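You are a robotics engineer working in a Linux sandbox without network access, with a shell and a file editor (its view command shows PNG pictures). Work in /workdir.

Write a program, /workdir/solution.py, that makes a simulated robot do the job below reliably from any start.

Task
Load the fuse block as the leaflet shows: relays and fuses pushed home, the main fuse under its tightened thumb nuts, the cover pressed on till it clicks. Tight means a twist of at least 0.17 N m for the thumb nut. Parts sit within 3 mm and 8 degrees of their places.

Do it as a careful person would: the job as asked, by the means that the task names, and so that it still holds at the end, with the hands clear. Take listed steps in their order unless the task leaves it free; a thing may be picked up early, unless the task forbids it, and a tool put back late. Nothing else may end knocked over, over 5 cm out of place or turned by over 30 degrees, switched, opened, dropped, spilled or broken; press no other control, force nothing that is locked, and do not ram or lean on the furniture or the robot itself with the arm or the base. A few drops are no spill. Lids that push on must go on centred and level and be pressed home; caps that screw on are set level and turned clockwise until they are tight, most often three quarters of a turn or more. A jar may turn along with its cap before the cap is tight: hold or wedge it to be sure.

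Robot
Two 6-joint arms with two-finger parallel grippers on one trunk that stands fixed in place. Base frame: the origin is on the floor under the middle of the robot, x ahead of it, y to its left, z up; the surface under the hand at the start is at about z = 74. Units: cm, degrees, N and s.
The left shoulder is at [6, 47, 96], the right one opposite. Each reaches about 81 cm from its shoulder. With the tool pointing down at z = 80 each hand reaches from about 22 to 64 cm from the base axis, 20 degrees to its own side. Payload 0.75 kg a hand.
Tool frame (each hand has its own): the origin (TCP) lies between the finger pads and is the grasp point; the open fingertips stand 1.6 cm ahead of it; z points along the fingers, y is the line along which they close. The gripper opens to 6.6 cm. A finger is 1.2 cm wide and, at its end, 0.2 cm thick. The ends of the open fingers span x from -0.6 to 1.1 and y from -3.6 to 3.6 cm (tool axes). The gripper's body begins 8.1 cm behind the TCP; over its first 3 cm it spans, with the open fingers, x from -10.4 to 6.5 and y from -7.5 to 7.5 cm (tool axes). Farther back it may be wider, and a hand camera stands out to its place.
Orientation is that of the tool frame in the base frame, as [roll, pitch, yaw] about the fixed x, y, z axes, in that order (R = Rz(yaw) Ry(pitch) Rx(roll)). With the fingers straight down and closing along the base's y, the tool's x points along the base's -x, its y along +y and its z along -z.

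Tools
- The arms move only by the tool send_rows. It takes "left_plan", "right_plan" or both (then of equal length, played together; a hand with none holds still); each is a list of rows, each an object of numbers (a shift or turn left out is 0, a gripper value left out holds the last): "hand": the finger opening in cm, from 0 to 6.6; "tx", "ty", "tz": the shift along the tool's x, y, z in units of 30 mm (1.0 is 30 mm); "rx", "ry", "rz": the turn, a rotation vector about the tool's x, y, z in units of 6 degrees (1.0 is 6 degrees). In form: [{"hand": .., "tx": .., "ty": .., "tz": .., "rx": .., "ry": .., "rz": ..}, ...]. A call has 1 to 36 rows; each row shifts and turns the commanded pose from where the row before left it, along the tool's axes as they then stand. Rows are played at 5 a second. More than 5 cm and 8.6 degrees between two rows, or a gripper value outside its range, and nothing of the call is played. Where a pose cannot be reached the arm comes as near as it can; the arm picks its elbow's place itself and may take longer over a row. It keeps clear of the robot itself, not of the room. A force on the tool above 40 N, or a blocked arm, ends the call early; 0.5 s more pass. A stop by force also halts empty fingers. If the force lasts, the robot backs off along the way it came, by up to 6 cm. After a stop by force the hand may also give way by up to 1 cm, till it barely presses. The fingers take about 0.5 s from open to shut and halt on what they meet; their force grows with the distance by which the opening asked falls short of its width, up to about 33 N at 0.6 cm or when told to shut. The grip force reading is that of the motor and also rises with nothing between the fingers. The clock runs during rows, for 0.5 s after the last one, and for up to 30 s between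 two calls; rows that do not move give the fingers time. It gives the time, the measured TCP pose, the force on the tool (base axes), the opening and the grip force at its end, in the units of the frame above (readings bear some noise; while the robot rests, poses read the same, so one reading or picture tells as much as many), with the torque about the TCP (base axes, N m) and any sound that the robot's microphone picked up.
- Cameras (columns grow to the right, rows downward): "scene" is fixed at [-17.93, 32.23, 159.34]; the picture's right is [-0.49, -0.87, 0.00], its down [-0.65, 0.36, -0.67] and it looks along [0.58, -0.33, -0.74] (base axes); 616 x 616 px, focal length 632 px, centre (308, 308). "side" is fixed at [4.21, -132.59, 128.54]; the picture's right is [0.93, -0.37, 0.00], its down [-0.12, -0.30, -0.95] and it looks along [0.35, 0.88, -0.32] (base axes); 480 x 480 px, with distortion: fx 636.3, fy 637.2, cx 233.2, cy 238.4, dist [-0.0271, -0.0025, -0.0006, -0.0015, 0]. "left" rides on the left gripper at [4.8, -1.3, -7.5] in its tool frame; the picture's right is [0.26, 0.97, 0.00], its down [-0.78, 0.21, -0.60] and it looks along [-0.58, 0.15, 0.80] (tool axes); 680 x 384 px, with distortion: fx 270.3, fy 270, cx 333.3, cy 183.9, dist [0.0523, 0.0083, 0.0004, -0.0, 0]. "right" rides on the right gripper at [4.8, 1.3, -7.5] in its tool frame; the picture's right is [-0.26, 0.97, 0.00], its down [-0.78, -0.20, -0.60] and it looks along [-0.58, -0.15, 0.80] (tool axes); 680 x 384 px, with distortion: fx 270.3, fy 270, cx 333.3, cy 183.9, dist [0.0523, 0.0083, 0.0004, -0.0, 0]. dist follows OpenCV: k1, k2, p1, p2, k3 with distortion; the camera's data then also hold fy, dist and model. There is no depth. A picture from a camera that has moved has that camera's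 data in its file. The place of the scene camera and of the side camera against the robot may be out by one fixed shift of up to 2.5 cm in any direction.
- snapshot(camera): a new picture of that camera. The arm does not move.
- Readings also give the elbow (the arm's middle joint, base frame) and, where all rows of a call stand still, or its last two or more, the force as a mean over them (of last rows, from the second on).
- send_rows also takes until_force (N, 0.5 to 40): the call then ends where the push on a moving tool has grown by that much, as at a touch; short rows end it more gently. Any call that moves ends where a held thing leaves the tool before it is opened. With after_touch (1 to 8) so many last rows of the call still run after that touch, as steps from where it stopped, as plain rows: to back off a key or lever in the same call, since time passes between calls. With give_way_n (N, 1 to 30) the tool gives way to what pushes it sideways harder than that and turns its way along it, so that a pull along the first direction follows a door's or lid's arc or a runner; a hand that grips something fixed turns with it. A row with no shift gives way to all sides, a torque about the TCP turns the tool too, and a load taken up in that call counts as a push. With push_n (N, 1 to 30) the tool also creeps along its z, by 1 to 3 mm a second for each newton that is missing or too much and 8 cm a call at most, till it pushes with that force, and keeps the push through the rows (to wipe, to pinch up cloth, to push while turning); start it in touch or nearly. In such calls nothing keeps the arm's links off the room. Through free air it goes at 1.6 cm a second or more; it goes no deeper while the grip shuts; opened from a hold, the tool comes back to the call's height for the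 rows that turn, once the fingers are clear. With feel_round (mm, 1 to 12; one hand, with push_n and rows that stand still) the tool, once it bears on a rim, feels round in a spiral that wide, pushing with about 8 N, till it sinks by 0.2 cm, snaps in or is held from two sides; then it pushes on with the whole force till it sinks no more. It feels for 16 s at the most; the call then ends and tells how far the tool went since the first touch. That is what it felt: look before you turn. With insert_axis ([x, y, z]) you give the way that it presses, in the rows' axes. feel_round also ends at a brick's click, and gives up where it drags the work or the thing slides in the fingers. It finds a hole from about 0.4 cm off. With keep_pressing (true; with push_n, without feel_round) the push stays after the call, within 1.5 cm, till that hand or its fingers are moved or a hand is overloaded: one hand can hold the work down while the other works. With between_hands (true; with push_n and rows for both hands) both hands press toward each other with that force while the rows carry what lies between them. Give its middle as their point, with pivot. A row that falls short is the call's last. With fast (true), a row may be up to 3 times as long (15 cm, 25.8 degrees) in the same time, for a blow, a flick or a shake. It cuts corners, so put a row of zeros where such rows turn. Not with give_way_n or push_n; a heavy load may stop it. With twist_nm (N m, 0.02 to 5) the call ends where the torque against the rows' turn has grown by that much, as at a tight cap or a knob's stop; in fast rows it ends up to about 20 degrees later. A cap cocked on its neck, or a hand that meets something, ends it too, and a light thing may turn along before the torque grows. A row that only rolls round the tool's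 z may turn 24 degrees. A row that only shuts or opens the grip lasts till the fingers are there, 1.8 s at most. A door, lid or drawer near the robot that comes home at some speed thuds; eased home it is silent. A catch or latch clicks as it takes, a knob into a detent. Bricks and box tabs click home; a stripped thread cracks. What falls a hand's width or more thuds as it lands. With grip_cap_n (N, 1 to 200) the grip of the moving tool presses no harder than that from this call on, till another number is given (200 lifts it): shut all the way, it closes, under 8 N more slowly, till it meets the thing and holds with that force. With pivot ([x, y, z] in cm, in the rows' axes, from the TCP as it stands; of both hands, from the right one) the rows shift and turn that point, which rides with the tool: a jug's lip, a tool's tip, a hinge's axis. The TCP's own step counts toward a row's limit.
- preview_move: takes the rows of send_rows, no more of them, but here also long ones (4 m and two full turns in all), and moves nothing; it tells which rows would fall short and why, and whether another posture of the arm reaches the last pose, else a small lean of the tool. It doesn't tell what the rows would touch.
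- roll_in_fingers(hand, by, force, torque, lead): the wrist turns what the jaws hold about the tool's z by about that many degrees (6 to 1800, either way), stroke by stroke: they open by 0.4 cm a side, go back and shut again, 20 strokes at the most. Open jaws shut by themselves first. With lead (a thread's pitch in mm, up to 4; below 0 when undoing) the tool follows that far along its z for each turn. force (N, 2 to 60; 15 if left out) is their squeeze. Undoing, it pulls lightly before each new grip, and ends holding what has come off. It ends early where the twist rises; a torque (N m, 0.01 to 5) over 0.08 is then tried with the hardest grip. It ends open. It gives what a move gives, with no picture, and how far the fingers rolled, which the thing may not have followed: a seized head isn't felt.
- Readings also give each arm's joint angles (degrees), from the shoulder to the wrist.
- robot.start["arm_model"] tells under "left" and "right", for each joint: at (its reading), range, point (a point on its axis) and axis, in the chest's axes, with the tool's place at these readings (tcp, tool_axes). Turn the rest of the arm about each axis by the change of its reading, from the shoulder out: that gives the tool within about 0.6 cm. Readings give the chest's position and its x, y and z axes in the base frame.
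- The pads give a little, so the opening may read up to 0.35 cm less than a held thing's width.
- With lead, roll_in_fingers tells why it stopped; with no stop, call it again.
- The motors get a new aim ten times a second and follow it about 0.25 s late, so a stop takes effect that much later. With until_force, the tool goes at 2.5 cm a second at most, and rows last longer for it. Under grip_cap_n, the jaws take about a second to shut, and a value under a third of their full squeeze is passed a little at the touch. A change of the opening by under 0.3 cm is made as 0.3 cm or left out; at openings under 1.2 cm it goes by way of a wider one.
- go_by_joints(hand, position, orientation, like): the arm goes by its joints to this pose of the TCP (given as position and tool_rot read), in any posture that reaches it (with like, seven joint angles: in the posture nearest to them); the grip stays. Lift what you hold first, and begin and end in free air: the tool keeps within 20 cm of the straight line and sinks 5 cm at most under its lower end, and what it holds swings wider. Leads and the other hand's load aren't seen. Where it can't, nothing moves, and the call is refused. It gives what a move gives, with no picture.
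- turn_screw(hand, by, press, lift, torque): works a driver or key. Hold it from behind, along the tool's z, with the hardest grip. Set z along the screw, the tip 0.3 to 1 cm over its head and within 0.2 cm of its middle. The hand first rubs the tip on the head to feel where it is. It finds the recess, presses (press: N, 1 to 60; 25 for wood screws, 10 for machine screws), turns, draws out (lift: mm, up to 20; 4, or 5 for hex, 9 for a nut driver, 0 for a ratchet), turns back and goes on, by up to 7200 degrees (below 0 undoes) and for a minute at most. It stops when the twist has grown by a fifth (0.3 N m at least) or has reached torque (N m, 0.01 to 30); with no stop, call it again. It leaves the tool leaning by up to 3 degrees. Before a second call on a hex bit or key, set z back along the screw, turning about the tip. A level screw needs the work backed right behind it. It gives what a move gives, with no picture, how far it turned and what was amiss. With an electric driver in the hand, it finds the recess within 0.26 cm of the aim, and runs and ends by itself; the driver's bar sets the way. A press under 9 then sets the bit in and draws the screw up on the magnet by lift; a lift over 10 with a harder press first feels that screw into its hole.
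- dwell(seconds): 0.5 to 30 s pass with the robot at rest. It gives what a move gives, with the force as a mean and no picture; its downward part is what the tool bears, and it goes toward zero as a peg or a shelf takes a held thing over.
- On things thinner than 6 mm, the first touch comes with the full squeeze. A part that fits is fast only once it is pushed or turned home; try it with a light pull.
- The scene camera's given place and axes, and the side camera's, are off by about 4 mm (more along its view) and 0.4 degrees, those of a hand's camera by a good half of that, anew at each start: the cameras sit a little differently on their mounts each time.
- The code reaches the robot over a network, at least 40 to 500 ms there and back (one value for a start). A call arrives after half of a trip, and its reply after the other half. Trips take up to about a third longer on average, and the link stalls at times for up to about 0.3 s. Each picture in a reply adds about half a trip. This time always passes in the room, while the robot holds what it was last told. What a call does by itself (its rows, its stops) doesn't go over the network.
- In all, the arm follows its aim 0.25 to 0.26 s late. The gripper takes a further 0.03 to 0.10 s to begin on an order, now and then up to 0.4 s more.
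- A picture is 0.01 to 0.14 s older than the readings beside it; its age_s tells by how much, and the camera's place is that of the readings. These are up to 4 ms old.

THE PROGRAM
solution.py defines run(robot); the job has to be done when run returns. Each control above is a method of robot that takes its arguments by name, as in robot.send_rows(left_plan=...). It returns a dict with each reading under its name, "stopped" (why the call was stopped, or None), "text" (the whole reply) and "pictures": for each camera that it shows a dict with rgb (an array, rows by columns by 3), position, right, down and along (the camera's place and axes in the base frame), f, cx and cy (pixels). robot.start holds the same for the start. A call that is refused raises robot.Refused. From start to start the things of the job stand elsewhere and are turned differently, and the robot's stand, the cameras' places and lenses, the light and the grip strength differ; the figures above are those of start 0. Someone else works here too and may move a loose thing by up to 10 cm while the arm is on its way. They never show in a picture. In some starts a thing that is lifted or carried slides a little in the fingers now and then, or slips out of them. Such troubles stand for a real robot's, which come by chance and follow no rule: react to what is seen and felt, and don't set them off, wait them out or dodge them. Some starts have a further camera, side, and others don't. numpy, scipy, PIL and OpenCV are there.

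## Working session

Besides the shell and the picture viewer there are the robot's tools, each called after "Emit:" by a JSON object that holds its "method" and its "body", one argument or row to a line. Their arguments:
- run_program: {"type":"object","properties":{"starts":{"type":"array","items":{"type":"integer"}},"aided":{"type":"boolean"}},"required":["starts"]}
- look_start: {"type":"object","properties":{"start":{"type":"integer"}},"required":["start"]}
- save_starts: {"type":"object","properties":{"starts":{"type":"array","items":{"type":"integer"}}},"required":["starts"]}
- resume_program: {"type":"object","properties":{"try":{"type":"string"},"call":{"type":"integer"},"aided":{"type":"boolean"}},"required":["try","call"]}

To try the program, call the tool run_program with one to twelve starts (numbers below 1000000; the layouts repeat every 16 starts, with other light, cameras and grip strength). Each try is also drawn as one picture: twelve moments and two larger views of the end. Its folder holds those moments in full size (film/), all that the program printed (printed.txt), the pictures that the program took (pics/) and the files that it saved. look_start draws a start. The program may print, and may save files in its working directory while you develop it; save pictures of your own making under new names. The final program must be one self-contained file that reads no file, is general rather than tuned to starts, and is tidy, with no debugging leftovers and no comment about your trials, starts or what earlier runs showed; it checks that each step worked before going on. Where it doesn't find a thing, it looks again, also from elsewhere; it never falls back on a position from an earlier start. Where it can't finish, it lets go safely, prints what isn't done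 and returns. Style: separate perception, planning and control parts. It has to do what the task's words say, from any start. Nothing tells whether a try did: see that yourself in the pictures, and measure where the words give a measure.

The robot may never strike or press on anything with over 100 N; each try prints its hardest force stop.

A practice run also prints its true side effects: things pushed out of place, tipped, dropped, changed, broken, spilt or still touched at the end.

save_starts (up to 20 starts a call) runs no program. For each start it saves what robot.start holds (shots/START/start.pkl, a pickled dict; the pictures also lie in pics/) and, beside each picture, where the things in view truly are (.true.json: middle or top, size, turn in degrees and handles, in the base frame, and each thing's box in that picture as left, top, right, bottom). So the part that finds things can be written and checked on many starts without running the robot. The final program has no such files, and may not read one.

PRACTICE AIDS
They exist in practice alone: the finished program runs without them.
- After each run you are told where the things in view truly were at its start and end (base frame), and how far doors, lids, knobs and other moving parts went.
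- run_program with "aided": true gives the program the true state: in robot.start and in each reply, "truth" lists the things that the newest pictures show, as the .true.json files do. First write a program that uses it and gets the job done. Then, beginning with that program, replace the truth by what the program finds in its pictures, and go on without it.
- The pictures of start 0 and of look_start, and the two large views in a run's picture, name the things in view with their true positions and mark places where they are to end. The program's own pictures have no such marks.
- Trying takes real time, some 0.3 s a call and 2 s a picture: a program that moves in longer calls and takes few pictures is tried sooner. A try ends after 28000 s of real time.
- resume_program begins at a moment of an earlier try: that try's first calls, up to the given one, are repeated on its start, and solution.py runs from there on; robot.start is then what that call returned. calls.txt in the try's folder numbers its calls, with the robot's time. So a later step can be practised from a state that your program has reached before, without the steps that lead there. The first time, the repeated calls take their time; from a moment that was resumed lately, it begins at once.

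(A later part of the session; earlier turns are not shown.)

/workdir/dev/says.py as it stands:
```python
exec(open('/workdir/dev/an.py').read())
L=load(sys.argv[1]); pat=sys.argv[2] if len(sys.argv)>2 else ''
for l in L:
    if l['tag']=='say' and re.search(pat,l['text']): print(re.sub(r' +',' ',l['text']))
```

Emit:
{"method": "run_program", "body": {
  "starts": [17,19,20,21,28,29]
}}

```text
start 17: the program ran to its end; ended at 1961 s after 1229 calls; force stops 0; side effects: none; picture: runs/031_start17/film.png
truly, at the start (base frame, cm): main fuse middle [51.8, -22.1, 74.7], turned -61.0 degrees; large relay middle [53.3, 36.2, 76.5], turned 83.0 degrees; large relay middle [54.0, 41.7, 76.5], turned 83.0 degrees; large relay middle [52.6, 30.8, 76.5], turned 83.0 degrees; small relay middle [51.9, 25.3, 76.5], turned 83.0 degrees; small relay middle [45.5, 20.6, 76.5], turned 83.0 degrees; small relay middle [46.2, 26.0, 76.5], turned 83.0 degrees; small relay middle [51.3, 19.9, 76.5], turned 83.0 degrees; maxi fuse middle [42.1, 32.1, 76.2], turned 83.0 degrees; maxi fuse middle [47.6, 37.0, 76.2], turned 83.0 degrees; maxi fuse middle [43.5, 43.0, 76.2], turned 83.0 degrees; maxi fuse middle [40.7, 21.2, 76.2], turned 83.0 degrees; maxi fuse middle [42.8, 37.6, 76.2], turned 83.0 degrees; maxi fuse middle [48.2, 42.4, 76.2], turned 83.0 degrees; maxi fuse middle [41.4, 26.6, 76.2], turned 83.0 degrees; maxi fuse middle [46.9, 31.5, 76.2], turned 83.0 degrees
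truly, at the end (base frame, cm): main fuse middle [47.7, -11.6, 79.8], turned -90.0 degrees; large relay middle [53.4, 4.5, 79.2], turned 91.0 degrees; large relay middle [53.4, -0.1, 79.2], turned 90.0 degrees; large relay middle [53.4, -4.7, 79.2], turned 90.0 degrees; small relay middle [49.0, 4.8, 79.3], turned 90.0 degrees; small relay middle [49.0, -2.0, 79.3], turned 90.0 degrees; small relay middle [49.0, 1.4, 79.3], turned 90.0 degrees; small relay middle [49.0, -5.4, 79.2], turned 90.0 degrees; maxi fuse middle [45.2, 4.8, 78.9], turned 90.0 degrees; maxi fuse middle [45.2, 1.4, 79.0], turned 90.0 degrees; maxi fuse middle [45.2, -2.0, 78.9], turned 90.0 degrees; maxi fuse middle [45.2, -5.4, 78.9], turned 90.0 degrees; maxi fuse middle [42.0, 4.8, 79.0], turned 90.0 degrees; maxi fuse middle [42.0, 1.4, 79.0], turned 90.0 degrees; maxi fuse middle [42.0, -2.0, 78.9], turned 90.0 degrees; maxi fuse middle [42.0, -5.4, 78.9], turned 90.0 degrees
The fuse block is loaded and closed.

start 19: the program ran to its end; ended at 1818 s after 588 calls; force stops 73, the hardest at 52 N; side effects: none; picture: runs/031_start19/film.png
truly, at the start (base frame, cm): main fuse middle [42.7, -24.7, 74.7], turned -105.0 degrees; large relay middle [39.8, 31.2, 76.5], turned 92.0 degrees; large relay middle [39.6, 36.6, 76.5], turned 92.0 degrees; large relay middle [39.9, 25.7, 76.5], turned 92.0 degrees; small relay middle [40.1, 20.2, 76.5], turned 92.0 degrees; small relay middle [34.4, 14.5, 76.5], turned 92.0 degrees; small relay middle [34.3, 20.0, 76.5], turned 92.0 degrees; small relay middle [40.2, 14.7, 76.5], turned 92.0 degrees; maxi fuse middle [29.3, 25.4, 76.2], turned 92.0 degrees; maxi fuse middle [34.0, 31.0, 76.2], turned 92.0 degrees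; maxi fuse middle [29.0, 36.4, 76.2], turned 92.0 degrees; maxi fuse middle [29.6, 14.4, 76.2], turned 92.0 degrees; maxi fuse middle [29.2, 30.9, 76.2], turned 92.0 degrees; maxi fuse middle [33.8, 36.5, 76.2], turned 92.0 degrees; maxi fuse middle [29.5, 19.9, 76.2], turned 92.0 degrees; maxi fuse middle [34.1, 25.5, 76.2], turned 92.0 degrees
truly, at the end (base frame, cm): main fuse middle [42.7, -24.7, 74.7], turned -105.0 degrees; large relay middle [53.4, 4.6, 79.2], turned 90.0 degrees; large relay middle [53.4, 0.0, 79.2], turned 90.0 degrees; large relay middle [32.3, -0.2, 75.8], turned 91.0 degrees; small relay middle [40.1, 20.2, 76.5], turned 92.0 degrees; small relay middle [34.4, 14.5, 76.5], turned 92.0 degrees; small relay middle [34.3, 20.0, 76.5], turned 92.0 degrees; small relay middle [40.2, 14.7, 76.5], turned 92.0 degrees; maxi fuse middle [29.3, 25.4, 76.2], turned 92.0 degrees; maxi fuse middle [34.0, 31.0, 76.2], turned 92.0 degrees; maxi fuse middle [29.0, 36.4, 76.2], turned 92.0 degrees; maxi fuse middle [29.6, 14.4, 76.2], turned 92.0 degrees; maxi fuse middle [29.2, 30.9, 76.2], turned 92.0 degrees; maxi fuse middle [33.8, 36.5, 76.2], turned 92.0 degrees; maxi fuse middle [29.5, 19.9, 76.2], turned 92.0 degrees; maxi fuse middle [34.1, 25.5, 76.2], turned 92.0 degrees
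Trying again: the right hand can't reach so far.
Trying again: the right hand can't reach so far.
Stopped: the black relay doesn't go into its place. Not done: the black relay at K3; the blue relay at K4; the brown relay at K5; the brown relay at K6; the blue relay at K7; the 30 A fuse at 30 A; the 60 A fuse at 60 A; the 20 A fuse at 20 A; the 40 A fuse at 40 A; the 20 A fuse at 20 A; the 50 A fuse at 50 A; the 30 A fuse at 30 A; the 60 A fuse at 60 A; the main fuse; the nut on the far stud; tightening the nut on the far stud; the nut on the near stud; tightening the nut on the near stud; the cover.

start 20: the program ran to its end; ended at 1759 s after 1202 calls; force stops 1, the hardest at 40 N; side effects: none; picture: runs/031_start20/film.png
truly, at the start (base frame, cm): main fuse middle [48.2, -24.9, 74.7], turned -64.0 degrees; large relay middle [55.8, 31.8, 76.5], turned 81.0 degrees; large relay middle [56.7, 37.2, 76.5], turned 81.0 degrees; large relay middle [55.0, 26.3, 76.5], turned 81.0 degrees; small relay middle [54.1, 20.9, 76.5], turned 81.0 degrees; small relay middle [47.5, 16.4, 76.5], turned 81.0 degrees; small relay middle [48.4, 21.8, 76.5], turned 81.0 degrees; small relay middle [53.2, 15.5, 76.5], turned 81.0 degrees; maxi fuse middle [44.5, 28.0, 76.2], turned 81.0 degrees; maxi fuse middle [50.1, 32.7, 76.2], turned 81.0 degrees; maxi fuse middle [46.2, 38.9, 76.2], turned 81.0 degrees; maxi fuse middle [42.7, 17.2, 76.2], turned 81.0 degrees; maxi fuse middle [45.4, 33.4, 76.2], turned 81.0 degrees; maxi fuse middle [51.0, 38.1, 76.2], turned 81.0 degrees; maxi fuse middle [43.6, 22.6, 76.2], turned 81.0 degrees; maxi fuse middle [49.2, 27.3, 76.2], turned 81.0 degrees
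truly, at the end (base frame, cm): main fuse middle [47.6, -11.5, 79.8], turned -91.0 degrees; large relay middle [53.3, 4.5, 79.2], turned 90.0 degrees; large relay middle [53.3, -0.1, 79.2], turned 90.0 degrees; large relay middle [53.3, -4.7, 79.2], turned 90.0 degrees; small relay middle [48.9, 4.8, 79.3], turned 89.0 degrees; small relay middle [48.9, -2.0, 79.3], turned 90.0 degrees; small relay middle [48.9, 1.4, 79.3], turned 90.0 degrees; small relay middle [48.9, -5.4, 79.3], turned 90.0 degrees; maxi fuse middle [45.1, 4.8, 78.9], turned 90.0 degrees; maxi fuse middle [45.1, 1.4, 78.9], turned 90.0 degrees; maxi fuse middle [45.1, -2.0, 78.9], turned 90.0 degrees; maxi fuse middle [45.1, -5.4, 78.9], turned 90.0 degrees; maxi fuse middle [41.9, 4.8, 78.9], turned 90.0 degrees; maxi fuse middle [41.9, 1.4, 79.0], turned 90.0 degrees; maxi fuse middle [41.9, -2.0, 78.9], turned 90.0 degrees; maxi fuse middle [41.9, -5.4, 78.9], turned 90.0 degrees
The fuse block is loaded and closed.

start 21: the program ran to its end; ended at 163 s after 90 calls; force stops 3, the hardest at 40 N; side effects: wj big2 is still touched; picture: runs/031_start21/film.png
truly, at the start (base frame, cm): main fuse middle [33.1, -10.9, 74.7], turned -63.0 degrees; large relay middle [60.5, 35.6, 76.5], turned 82.0 degrees; large relay middle [61.3, 41.0, 76.5], turned 82.0 degrees; large relay middle [59.7, 30.1, 76.5], turned 82.0 degrees; small relay middle [58.9, 24.7, 76.5], turned 82.0 degrees; small relay middle [52.4, 20.1, 76.5], turned 82.0 degrees; small relay middle [53.2, 25.5, 76.5], turned 82.0 degrees; small relay middle [58.1, 19.2, 76.5], turned 82.0 degrees; maxi fuse middle [49.2, 31.6, 76.2], turned 82.0 degrees; maxi fuse middle [54.8, 36.4, 76.2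], turned 82.0 degrees; maxi fuse middle [50.8, 42.5, 76.2], turned 82.0 degrees; maxi fuse middle [47.7, 20.8, 76.2], turned 82.0 degrees; maxi fuse middle [50.0, 37.1, 76.2], turned 82.0 degrees; maxi fuse middle [55.6, 41.8, 76.2], turned 82.0 degrees; maxi fuse middle [48.4, 26.2, 76.2], turned 82.0 degrees; maxi fuse middle [54.0, 30.9, 76.2], turned 82.0 degrees
truly, at the end (base frame, cm): main fuse middle [33.1, -10.9, 74.7], turned -63.0 degrees; large relay middle [51.8, 5.7, 79.2], turned 94.0 degrees; large relay middle [52.1, 1.2, 79.4], turned 94.0 degrees; large relay middle [59.7, 30.1, 76.5], turned 82.0 degrees; small relay middle [58.9, 24.7, 76.5], turned 82.0 degrees; small relay middle [52.4, 20.1, 76.5], turned 82.0 degrees; small relay middle [53.2, 25.5, 76.5], turned 82.0 degrees; small relay middle [58.1, 19.2, 76.5], turned 82.0 degrees; maxi fuse middle [49.2, 31.6, 76.2], turned 82.0 degrees; maxi fuse middle [54.8, 36.4, 76.2], turned 82.0 degrees; maxi fuse middle [50.8, 42.5, 76.2], turned 82.0 degrees; maxi fuse middle [47.6, 20.7, 76.2], turned 82.0 degrees; maxi fuse middle [50.0, 37.1, 76.2], turned 82.0 degrees; maxi fuse middle [55.5, 41.8, 76.2], turned 82.0 degrees; maxi fuse middle [48.4, 26.2, 76.2], turned 82.0 degrees; maxi fuse middle [54.0, 30.9, 76.2], turned 82.0 degrees
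Trying again: the left hand can't reach so far.
Trying again: something stops the left arm.
Stopped: the left hand can't reach so far. Not done: the white relay at K2; the black relay at K3; the blue relay at K4; the brown relay at K5; the brown relay at K6; the blue relay at K7; the 30 A fuse at 30 A; the 60 A fuse at 60 A; the 20 A fuse at 20 A; the 40 A fuse at 40 A; the 20 A fuse at 20 A; the 50 A fuse at 50 A; the 30 A fuse at 30 A; the 60 A fuse at 60 A; the main fuse; the nut on the far stud; tightening the nut on the far stud; the nut on the near stud; tightening the nut on the near stud; the cover.
The hands couldn't be taken clear: the left hand can't reach so far.

start 28: the program ran to its end; ended at 210 s after 129 calls; force stops 0; side effects: none; picture: runs/031_start28/film.png
truly, at the start (base frame, cm): main fuse middle [41.2, -20.8, 74.7], turned -94.0 degrees; large relay middle [45.9, 38.3, 76.5], turned 114.0 degrees; large relay middle [43.6, 43.3, 76.5], turned 114.0 degrees; large relay middle [48.1, 33.3, 76.5], turned 114.0 degrees; small relay middle [50.3, 28.2, 76.5], turned 114.0 degrees; small relay middle [47.2, 20.9, 76.5], turned 114.0 degrees; small relay middle [45.0, 25.9, 76.5], turned 114.0 degrees; small relay middle [52.5, 23.2, 76.5], turned 114.0 degrees; maxi fuse middle [38.4, 29.0, 76.2], turned 114.0 degrees; maxi fuse middle [40.6, 36.0, 76.2], turned 114.0 degrees; maxi fuse middle [34.0, 39.0, 76.2], turned 114.0 degrees; maxi fuse middle [42.9, 18.9, 76.2], turned 114.0 degrees; maxi fuse middle [36.2, 34.0, 76.2], turned 114.0 degrees; maxi fuse middle [38.3, 41.0, 76.2], turned 114.0 degrees; maxi fuse middle [40.6, 24.0, 76.2], turned 114.0 degrees; maxi fuse middle [42.8, 30.9, 76.2], turned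 114.0 degrees
truly, at the end (base frame, cm): main fuse middle [41.2, -20.8, 74.7], turned -94.0 degrees; large relay middle [53.3, 4.5, 79.2], turned 90.0 degrees; large relay middle [53.3, -0.1, 79.3], turned 90.0 degrees; large relay middle [32.5, -0.2, 75.8], turned 92.0 degrees; small relay middle [50.3, 28.2, 76.5], turned 114.0 degrees; small relay middle [47.2, 20.9, 76.5], turned 114.0 degrees; small relay middle [45.0, 25.9, 76.5], turned 114.0 degrees; small relay middle [52.5, 23.2, 76.5], turned 114.0 degrees; maxi fuse middle [38.4, 29.0, 76.2], turned 114.0 degrees; maxi fuse middle [40.6, 36.0, 76.2], turned 114.0 degrees; maxi fuse middle [34.0, 39.0, 76.2], turned 114.0 degrees; maxi fuse middle [42.9, 18.9, 76.2], turned 114.0 degrees; maxi fuse middle [36.2, 34.0, 76.2], turned 114.0 degrees; maxi fuse middle [38.3, 41.0, 76.2], turned 114.0 degrees; maxi fuse middle [40.6, 24.0, 76.2], turned 114.0 degrees; maxi fuse middle [42.8, 30.9, 76.2], turned 114.0 degrees
Trying again: the black relay is out of reach.
Trying again: the black relay is out of reach.
Stopped: the black relay is out of reach. Not done: the black relay at K3; the blue relay at K4; the brown relay at K5; the brown relay at K6; the blue relay at K7; the 30 A fuse at 30 A; the 60 A fuse at 60 A; the 20 A fuse at 20 A; the 40 A fuse at 40 A; the 20 A fuse at 20 A; the 50 A fuse at 50 A; the 30 A fuse at 30 A; the 60 A fuse at 60 A; the main fuse; the nut on the far stud; tightening the nut on the far stud; the nut on the near stud; tightening the nut on the near stud; the cover.

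start 29: the program ran to its end; ended at 2287 s after 735 calls; force stops 92, the hardest at 48 N; side effects: none; picture: runs/031_start29/film.png
truly, at the start (base frame, cm): main fuse middle [30.0, -10.9, 74.7], turned -107.0 degrees; large relay middle [43.3, 36.5, 76.5], turned 117.0 degrees; large relay middle [40.8, 41.4, 76.5], turned 117.0 degrees; large relay middle [45.8, 31.6, 76.5], turned 117.0 degrees; small relay middle [48.3, 26.7, 76.5], turned 117.0 degrees; small relay middle [45.6, 19.2, 76.5], turned 117.0 degrees; small relay middle [43.1, 24.1, 76.5], turned 117.0 degrees; small relay middle [50.8, 21.8, 76.5], turned 117.0 degrees; maxi fuse middle [36.3, 26.8, 76.2], turned 117.0 degrees; maxi fuse middle [38.1, 33.9, 76.2], turned 117.0 degrees; maxi fuse middle [31.3, 36.6, 76.2], turned 117.0 degrees; maxi fuse middle [41.3, 17.0, 76.2], turned 117.0 degrees; maxi fuse middle [33.8, 31.7, 76.2], turned 117.0 degrees; maxi fuse middle [35.6, 38.8, 76.2], turned 117.0 degrees; maxi fuse middle [38.8, 21.9, 76.2], turned 117.0 degrees; maxi fuse middle [40.6, 29.0, 76.2], turned 117.0 degrees
truly, at the end (base frame, cm): main fuse middle [30.0, -10.9, 74.7], turned -107.0 degrees; large relay middle [53.4, 4.6, 79.2], turned 90.0 degrees; large relay middle [53.4, 0.0, 79.2], turned 90.0 degrees; large relay middle [32.6, 2.8, 75.8], turned 87.0 degrees; small relay middle [48.3, 26.7, 76.5], turned 117.0 degrees; small relay middle [45.6, 19.2, 76.5], turned 117.0 degrees; small relay middle [43.1, 24.1, 76.5], turned 117.0 degrees; small relay middle [50.8, 21.8, 76.5], turned 117.0 degrees; maxi fuse middle [36.3, 26.8, 76.2], turned 117.0 degrees; maxi fuse middle [38.1, 33.9, 76.2], turned 117.0 degrees; maxi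 fuse middle [31.3, 36.6, 76.2], turned 117.0 degrees; maxi fuse middle [41.3, 17.0, 76.2], turned 117.0 degrees; maxi fuse middle [33.8, 31.7, 76.2], turned 117.0 degrees; maxi fuse middle [35.6, 38.8, 76.2], turned 117.0 degrees; maxi fuse middle [38.8, 21.9, 76.2], turned 117.0 degrees; maxi fuse middle [40.6, 29.0, 76.2], turned 117.0 degrees
Trying again: the right hand can't reach so far.
Trying again: the black relay doesn't go into its place.
Stopped: the right hand can't reach so far. Not done: the black relay at K3; the blue relay at K4; the brown relay at K5; the brown relay at K6; the blue relay at K7; the 30 A fuse at 30 A; the 60 A fuse at 60 A; the 20 A fuse at 20 A; the 40 A fuse at 40 A; the 20 A fuse at 20 A; the 50 A fuse at 50 A; the 30 A fuse at 30 A; the 60 A fuse at 60 A; the main fuse; the nut on the far stud; tightening the nut on the far stud; the nut on the near stud; tightening the nut on the near stud; the cover.
```

```bash
cd /workdir; for r in $(ls runs | grep ^031); do echo == $r; python3 dev/says.py $r 'RETRY|TROUBLE|LOST|SLID|unseen|regained|spots|False|None' | cut -c1-110 | uniq -c | head -30; done
```

```text
== 031_start17
      1 spots [ 0.11 0.13 0.10 0.12 0.29]
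      1 LOST main fuse
      1  block not regained
      6  block unseen
      1  block not regained
     13  block unseen
      1  SLID [-0.01 0.25 -0.07 0.03 0.13 -0.00]
     16  block unseen
== 031_start19
      1 spots [ 0.11 0.18 0.11 0.71 0.26]
      1 RETRY the right hand can't reach so far
      1  SLID [-0.02 -0.02 0.28 0.01 0.04 0.22]
      1  snapped False
      1 RETRY the right hand can't reach so far
      1 RETRY the black relay doesn't go into its place
      1 TROUBLE the black relay doesn't go into its place
== 031_start20
      1 spots [ 0.10 0.13 0.09 0.12 0.14]
      1  block not regained
      2  block unseen
      1  block not regained
     21  block unseen
      1  block not regained
== 031_start21
      1 RETRY the left hand can't reach so far
      1 RETRY something stops the left arm
      1 RETRY the left hand can't reach so far
      1 TROUBLE the left hand can't reach so far
== 031_start28
      1 spots [ 0.09 0.11 0.11 0.11 0.38]
      3 RETRY the black relay is out of reach
      1 TROUBLE the black relay is out of reach
== 031_start29
      1 spots [ 0.11 0.13 0.24 0.13 1.01]
      2  snapped False
      1 RETRY the right hand can't reach so far
      1 RETRY the black relay doesn't go into its place
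      1 RETRY the right hand can't reach so far
      1 TROUBLE the right hand can't reach so far
```

```bash
cd /workdir; for s in 19 21 28 29; do echo == $s; python3 dev/says.py 031_start$s | grep -v -E 'rub|rises' | cut -c1-100 | awk '/PLUG K2/{f=1} f||/found|mount/' | head -42; done
```

```text
== 19
mount right [ 4.51 1.45 -7.63] 1
mount left [ 5.04 -1.31 -7.85] 4
found block [48.02 -3.78 2.61] from [ 46.00 3.00 92.00]
found tray [ 34.31 25.38 3.97] from [ 44.00 32.00 96.00]
PLUG K2
take white relay gap 2.69 off [ 0.03 0.04 0.02 -0.04 0.05 -0.08] lean 35.00
 bring [ 0.35 -0.03 3.58 -0.27 -0.06 0.01] F -0.40 
 line_up [-0.01 0.11 1.23 0.24 0.52 0.27] F 2.80 
 line_up [-0.08 0.04 1.36 0.14 0.11 -0.18] F 1.60 
 enter [ 0.01 -0.00 0.71 0.07 0.00 0.11] F 8.80 
 press [ 0.00 -0.01 0.42 -0.19 0.47 0.42] F 18.10 
 press [ 0.00 -0.04 -0.02 -0.28 0.35 0.61] F 20.20 heard: snap
 snapped True
 inspect K2 [ 0.01 -0.01 -0.08 -0.00 0.00 0.53]
CHECKPOINT 19 102 148.20
PLUG K3
spots [ 0.11 0.18 0.11 0.71 0.26]
take black relay gap 2.69 off [-0.02 -0.04 0.09 -0.04 0.13 -0.21] lean 30.00
 down 0.03 6.90
 down 0.04 9.70
take black relay gap 2.69 off [-0.01 -0.00 -0.01 -0.25 0.33 0.31] lean 30.00
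 bring [ 0.11 -0.05 3.64 0.46 -0.59 0.19] F 0.50 
 line_up [ 0.53 0.53 3.60 1.64 -1.30 -0.38] F 25.30 
 line_up [ 0.55 0.59 3.61 1.94 -1.35 -0.25] F 26.30 
 pull 0.60 -7.90
 line_up [ 0.04 0.29 3.61 1.22 -0.61 0.11] F 11.30 
 line_up [ 0.39 0.66 3.57 1.91 -1.14 -0.05] F 31.20 
 pull 1.07 -5.10
 line_up [ 0.47 0.33 3.59 1.40 -0.88 0.05] F 22.10 
 line_up [ 0.61 0.48 3.61 2.11 -1.12 -0.24] F 27.60 
 pull 0.31 -7.40
 line_up [ 0.30 0.55 3.54 1.50 -1.03 -0.08] F 21.80 
 line_up [ 0.48 0.68 3.58 2.21 -1.11 -0.37] F 23.20 
 pull 0.47 -8.70
 line_up [ 0.59 0.29 3.52 1.22 -1.12 -0.55] F 23.40 
 line_up [ 0.75 0.55 3.55 1.80 -1.42 -0.59] F 18.70 
 pull 0.23 -7.50
 press [ 0.66 0.99 3.53 2.86 -1.33 -0.70] F 0.50 stop 
 press [ 0.80 1.13 3.59 2.94 -1.12 -0.59] F -0.80 stop 
 press [ 0.86 1.19 3.61 3.15 -0.99 -0.70] F -1.50 stop 
RETRY the right hand can't reach so far
PLUG K3
== 21
mount right [ 4.74 1.29 -7.62] 1
mount left [ 4.73 -1.22 -7.38] 1
found block [48.19 -3.67 0.34] from [ 46.00 3.00 92.00]
found tray [55.05 30.62 -7.66] from [ 44.00 32.00 96.00]
PLUG K2
take white relay gap 2.69 off [ 0.06 0.18 0.20 0.31 -0.06 -0.13] lean 30.00
 bring [ 0.14 0.17 2.96 0.02 0.12 0.12] F 0.10 
 line_up [ 0.08 0.29 1.69 0.18 0.03 0.18] F 2.60 
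 line_up [ 0.05 -0.06 1.67 -0.12 0.04 -0.09] F 1.70 
 enter [-0.02 0.02 0.59 -0.03 0.01 0.09] F 7.80 
 press [-0.00 -0.01 0.48 -0.29 0.18 0.49] F 15.70 
 press [ 0.01 -0.08 0.37 -0.18 0.22 0.23] F 20.90 
RETRY the left hand can't reach so far
PLUG K2
RETRY something stops the left arm
PLUG K2
RETRY the left hand can't reach so far
TROUBLE the left hand can't reach so far
== 28
mount right [ 4.91 1.27 -7.43] 1
mount left [ 4.71 -1.13 -7.61] 1
found block [47.81 -4.27 -0.45] from [ 46.00 3.00 92.00]
found tray [ 42.96 31.34 23.35] from [ 44.00 32.00 96.00]
PLUG K2
take white relay gap 2.69 off [-0.15 0.11 -0.08 0.02 0.47 -0.36] lean 40.00
 bring [-0.05 0.08 2.62 0.24 0.15 0.04] F -5.90 
 line_up [-0.18 0.07 1.77 0.18 0.55 -0.06] F 4.10 
 line_up [ 0.04 -0.00 1.51 -0.07 -0.18 0.01] F 3.30 
 enter [ 0.01 -0.01 0.66 -0.34 0.09 0.30] F 10.40 
 press [ 0.03 -0.15 0.43 -0.47 0.20 0.48] F 17.50 
 press [ 0.03 -0.16 0.37 -0.45 0.28 0.39] F 22.00 
 press [ 0.01 -0.15 0.01 -0.36 0.28 0.22] F 28.60 heard: snap
 snapped True
 inspect K2 [ 0.03 -0.12 0.04 0.00 0.00 0.13]
CHECKPOINT 19 90 135.30
PLUG K3
spots [ 0.09 0.11 0.11 0.11 0.38]
take black relay gap 2.69 off [-0.10 -0.01 0.20 0.08 0.08 -0.45] lean 30.00
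 down 0.42 9.90
 down 0.44 9.40
 down 0.43 8.70
 down 0.41 7.50
 down 0.42 7.50
 down 0.42 6.30
 down 0.42 6.10
 down 0.42 5.50
RETRY the black relay is out of reach
PLUG K3
RETRY the black relay is out of reach
PLUG K3
RETRY the black relay is out of reach
TROUBLE the black relay is out of reach
== 29
mount right [ 4.92 1.06 -7.68] 2
mount left [ 4.98 -1.32 -7.59] 1
found block [48.12 -3.47 3.43] from [ 46.00 3.00 92.00]
found tray [ 40.73 28.82 30.87] from [ 44.00 32.00 96.00]
PLUG K2
take white relay gap 2.69 off [ 0.05 -0.06 0.06 -0.24 -0.09 0.09] lean 35.00
 bring [ 0.02 0.19 2.46 0.35 0.65 -0.09] F 1.50 
 line_up [ 0.10 0.03 2.31 0.08 0.28 -0.05] F -1.80 
 line_up [ 0.11 0.04 1.58 -0.11 -0.02 0.08] F -3.40 
 enter [ 0.01 0.02 0.64 -0.04 0.12 0.18] F 9.10 
 press [ 0.01 -0.01 0.43 -0.11 0.88 0.49] F 19.70 
 press [ 0.01 -0.00 0.42 0.14 0.31 0.03] F 14.40 
 press [ 0.01 -0.00 0.41 0.22 0.35 0.06] F 20.50 
 press [-0.00 0.00 0.00 0.26 0.19 -0.36] F 22.80 heard: snap
 snapped True
 inspect K2 [-0.00 -0.02 -0.06 -0.00 0.00 -0.42]
CHECKPOINT 19 98 132.70
PLUG K3
spots [ 0.11 0.13 0.24 0.13 1.01]
take black relay gap 2.69 off [ 0.00 -0.01 0.09 -0.05 -0.26 -0.04] lean 30.00
 down 0.06 4.30
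 down -0.15 7.10
 down -0.15 9.60
take black relay gap 2.69 off [-0.16 -0.11 0.11 -0.20 -0.00 0.15] lean 30.00
 bring [ 0.38 -1.09 2.63 -0.53 0.25 -0.51] F 2.60 
 line_up [ 1.18 -1.01 2.51 0.62 -0.50 -1.72] F 17.00 
 line_up [ 1.43 -0.99 2.50 0.82 -0.78 -1.30] F 11.30 
 pull 0.74 -6.20
 line_up [ 0.50 0.30 3.60 1.50 -1.23 -0.10] F 22.60 
 line_up [ 0.65 0.62 3.59 1.89 -1.39 -0.69] F 21.80 
 pull 0.59 -6.60
 line_up [ 0.31 0.51 3.57 1.69 -0.89 -0.29] F 31.60 
 line_up [ 0.46 0.62 3.59 2.06 -1.26 -0.51] F 24.00 
 pull 0.08 -4.20
 press [ 0.27 0.30 3.57 2.24 -1.14 -1.23] F -0.20 stop 
 press [ 0.48 0.51 3.61 2.66 -0.95 -1.06] F 1.60 stop 
 press [ 0.53 0.55 3.62 2.64 -0.68 -1.08] F -0.50 stop 
 press [ 0.52 0.58 3.62 2.83 -0.42 -1.12] F 0.20 stop 
 press [ 0.55 0.62 3.63 2.75 0.09 -0.94] F 0.10 stop 
 press [ 0.55 0.66 3.61 2.97 0.16 -0.79] F -1.20 stop 
 press [ 0.62 0.72 3.60 3.42 0.02 -0.66] F -0.10 stop 
 snapped False
```

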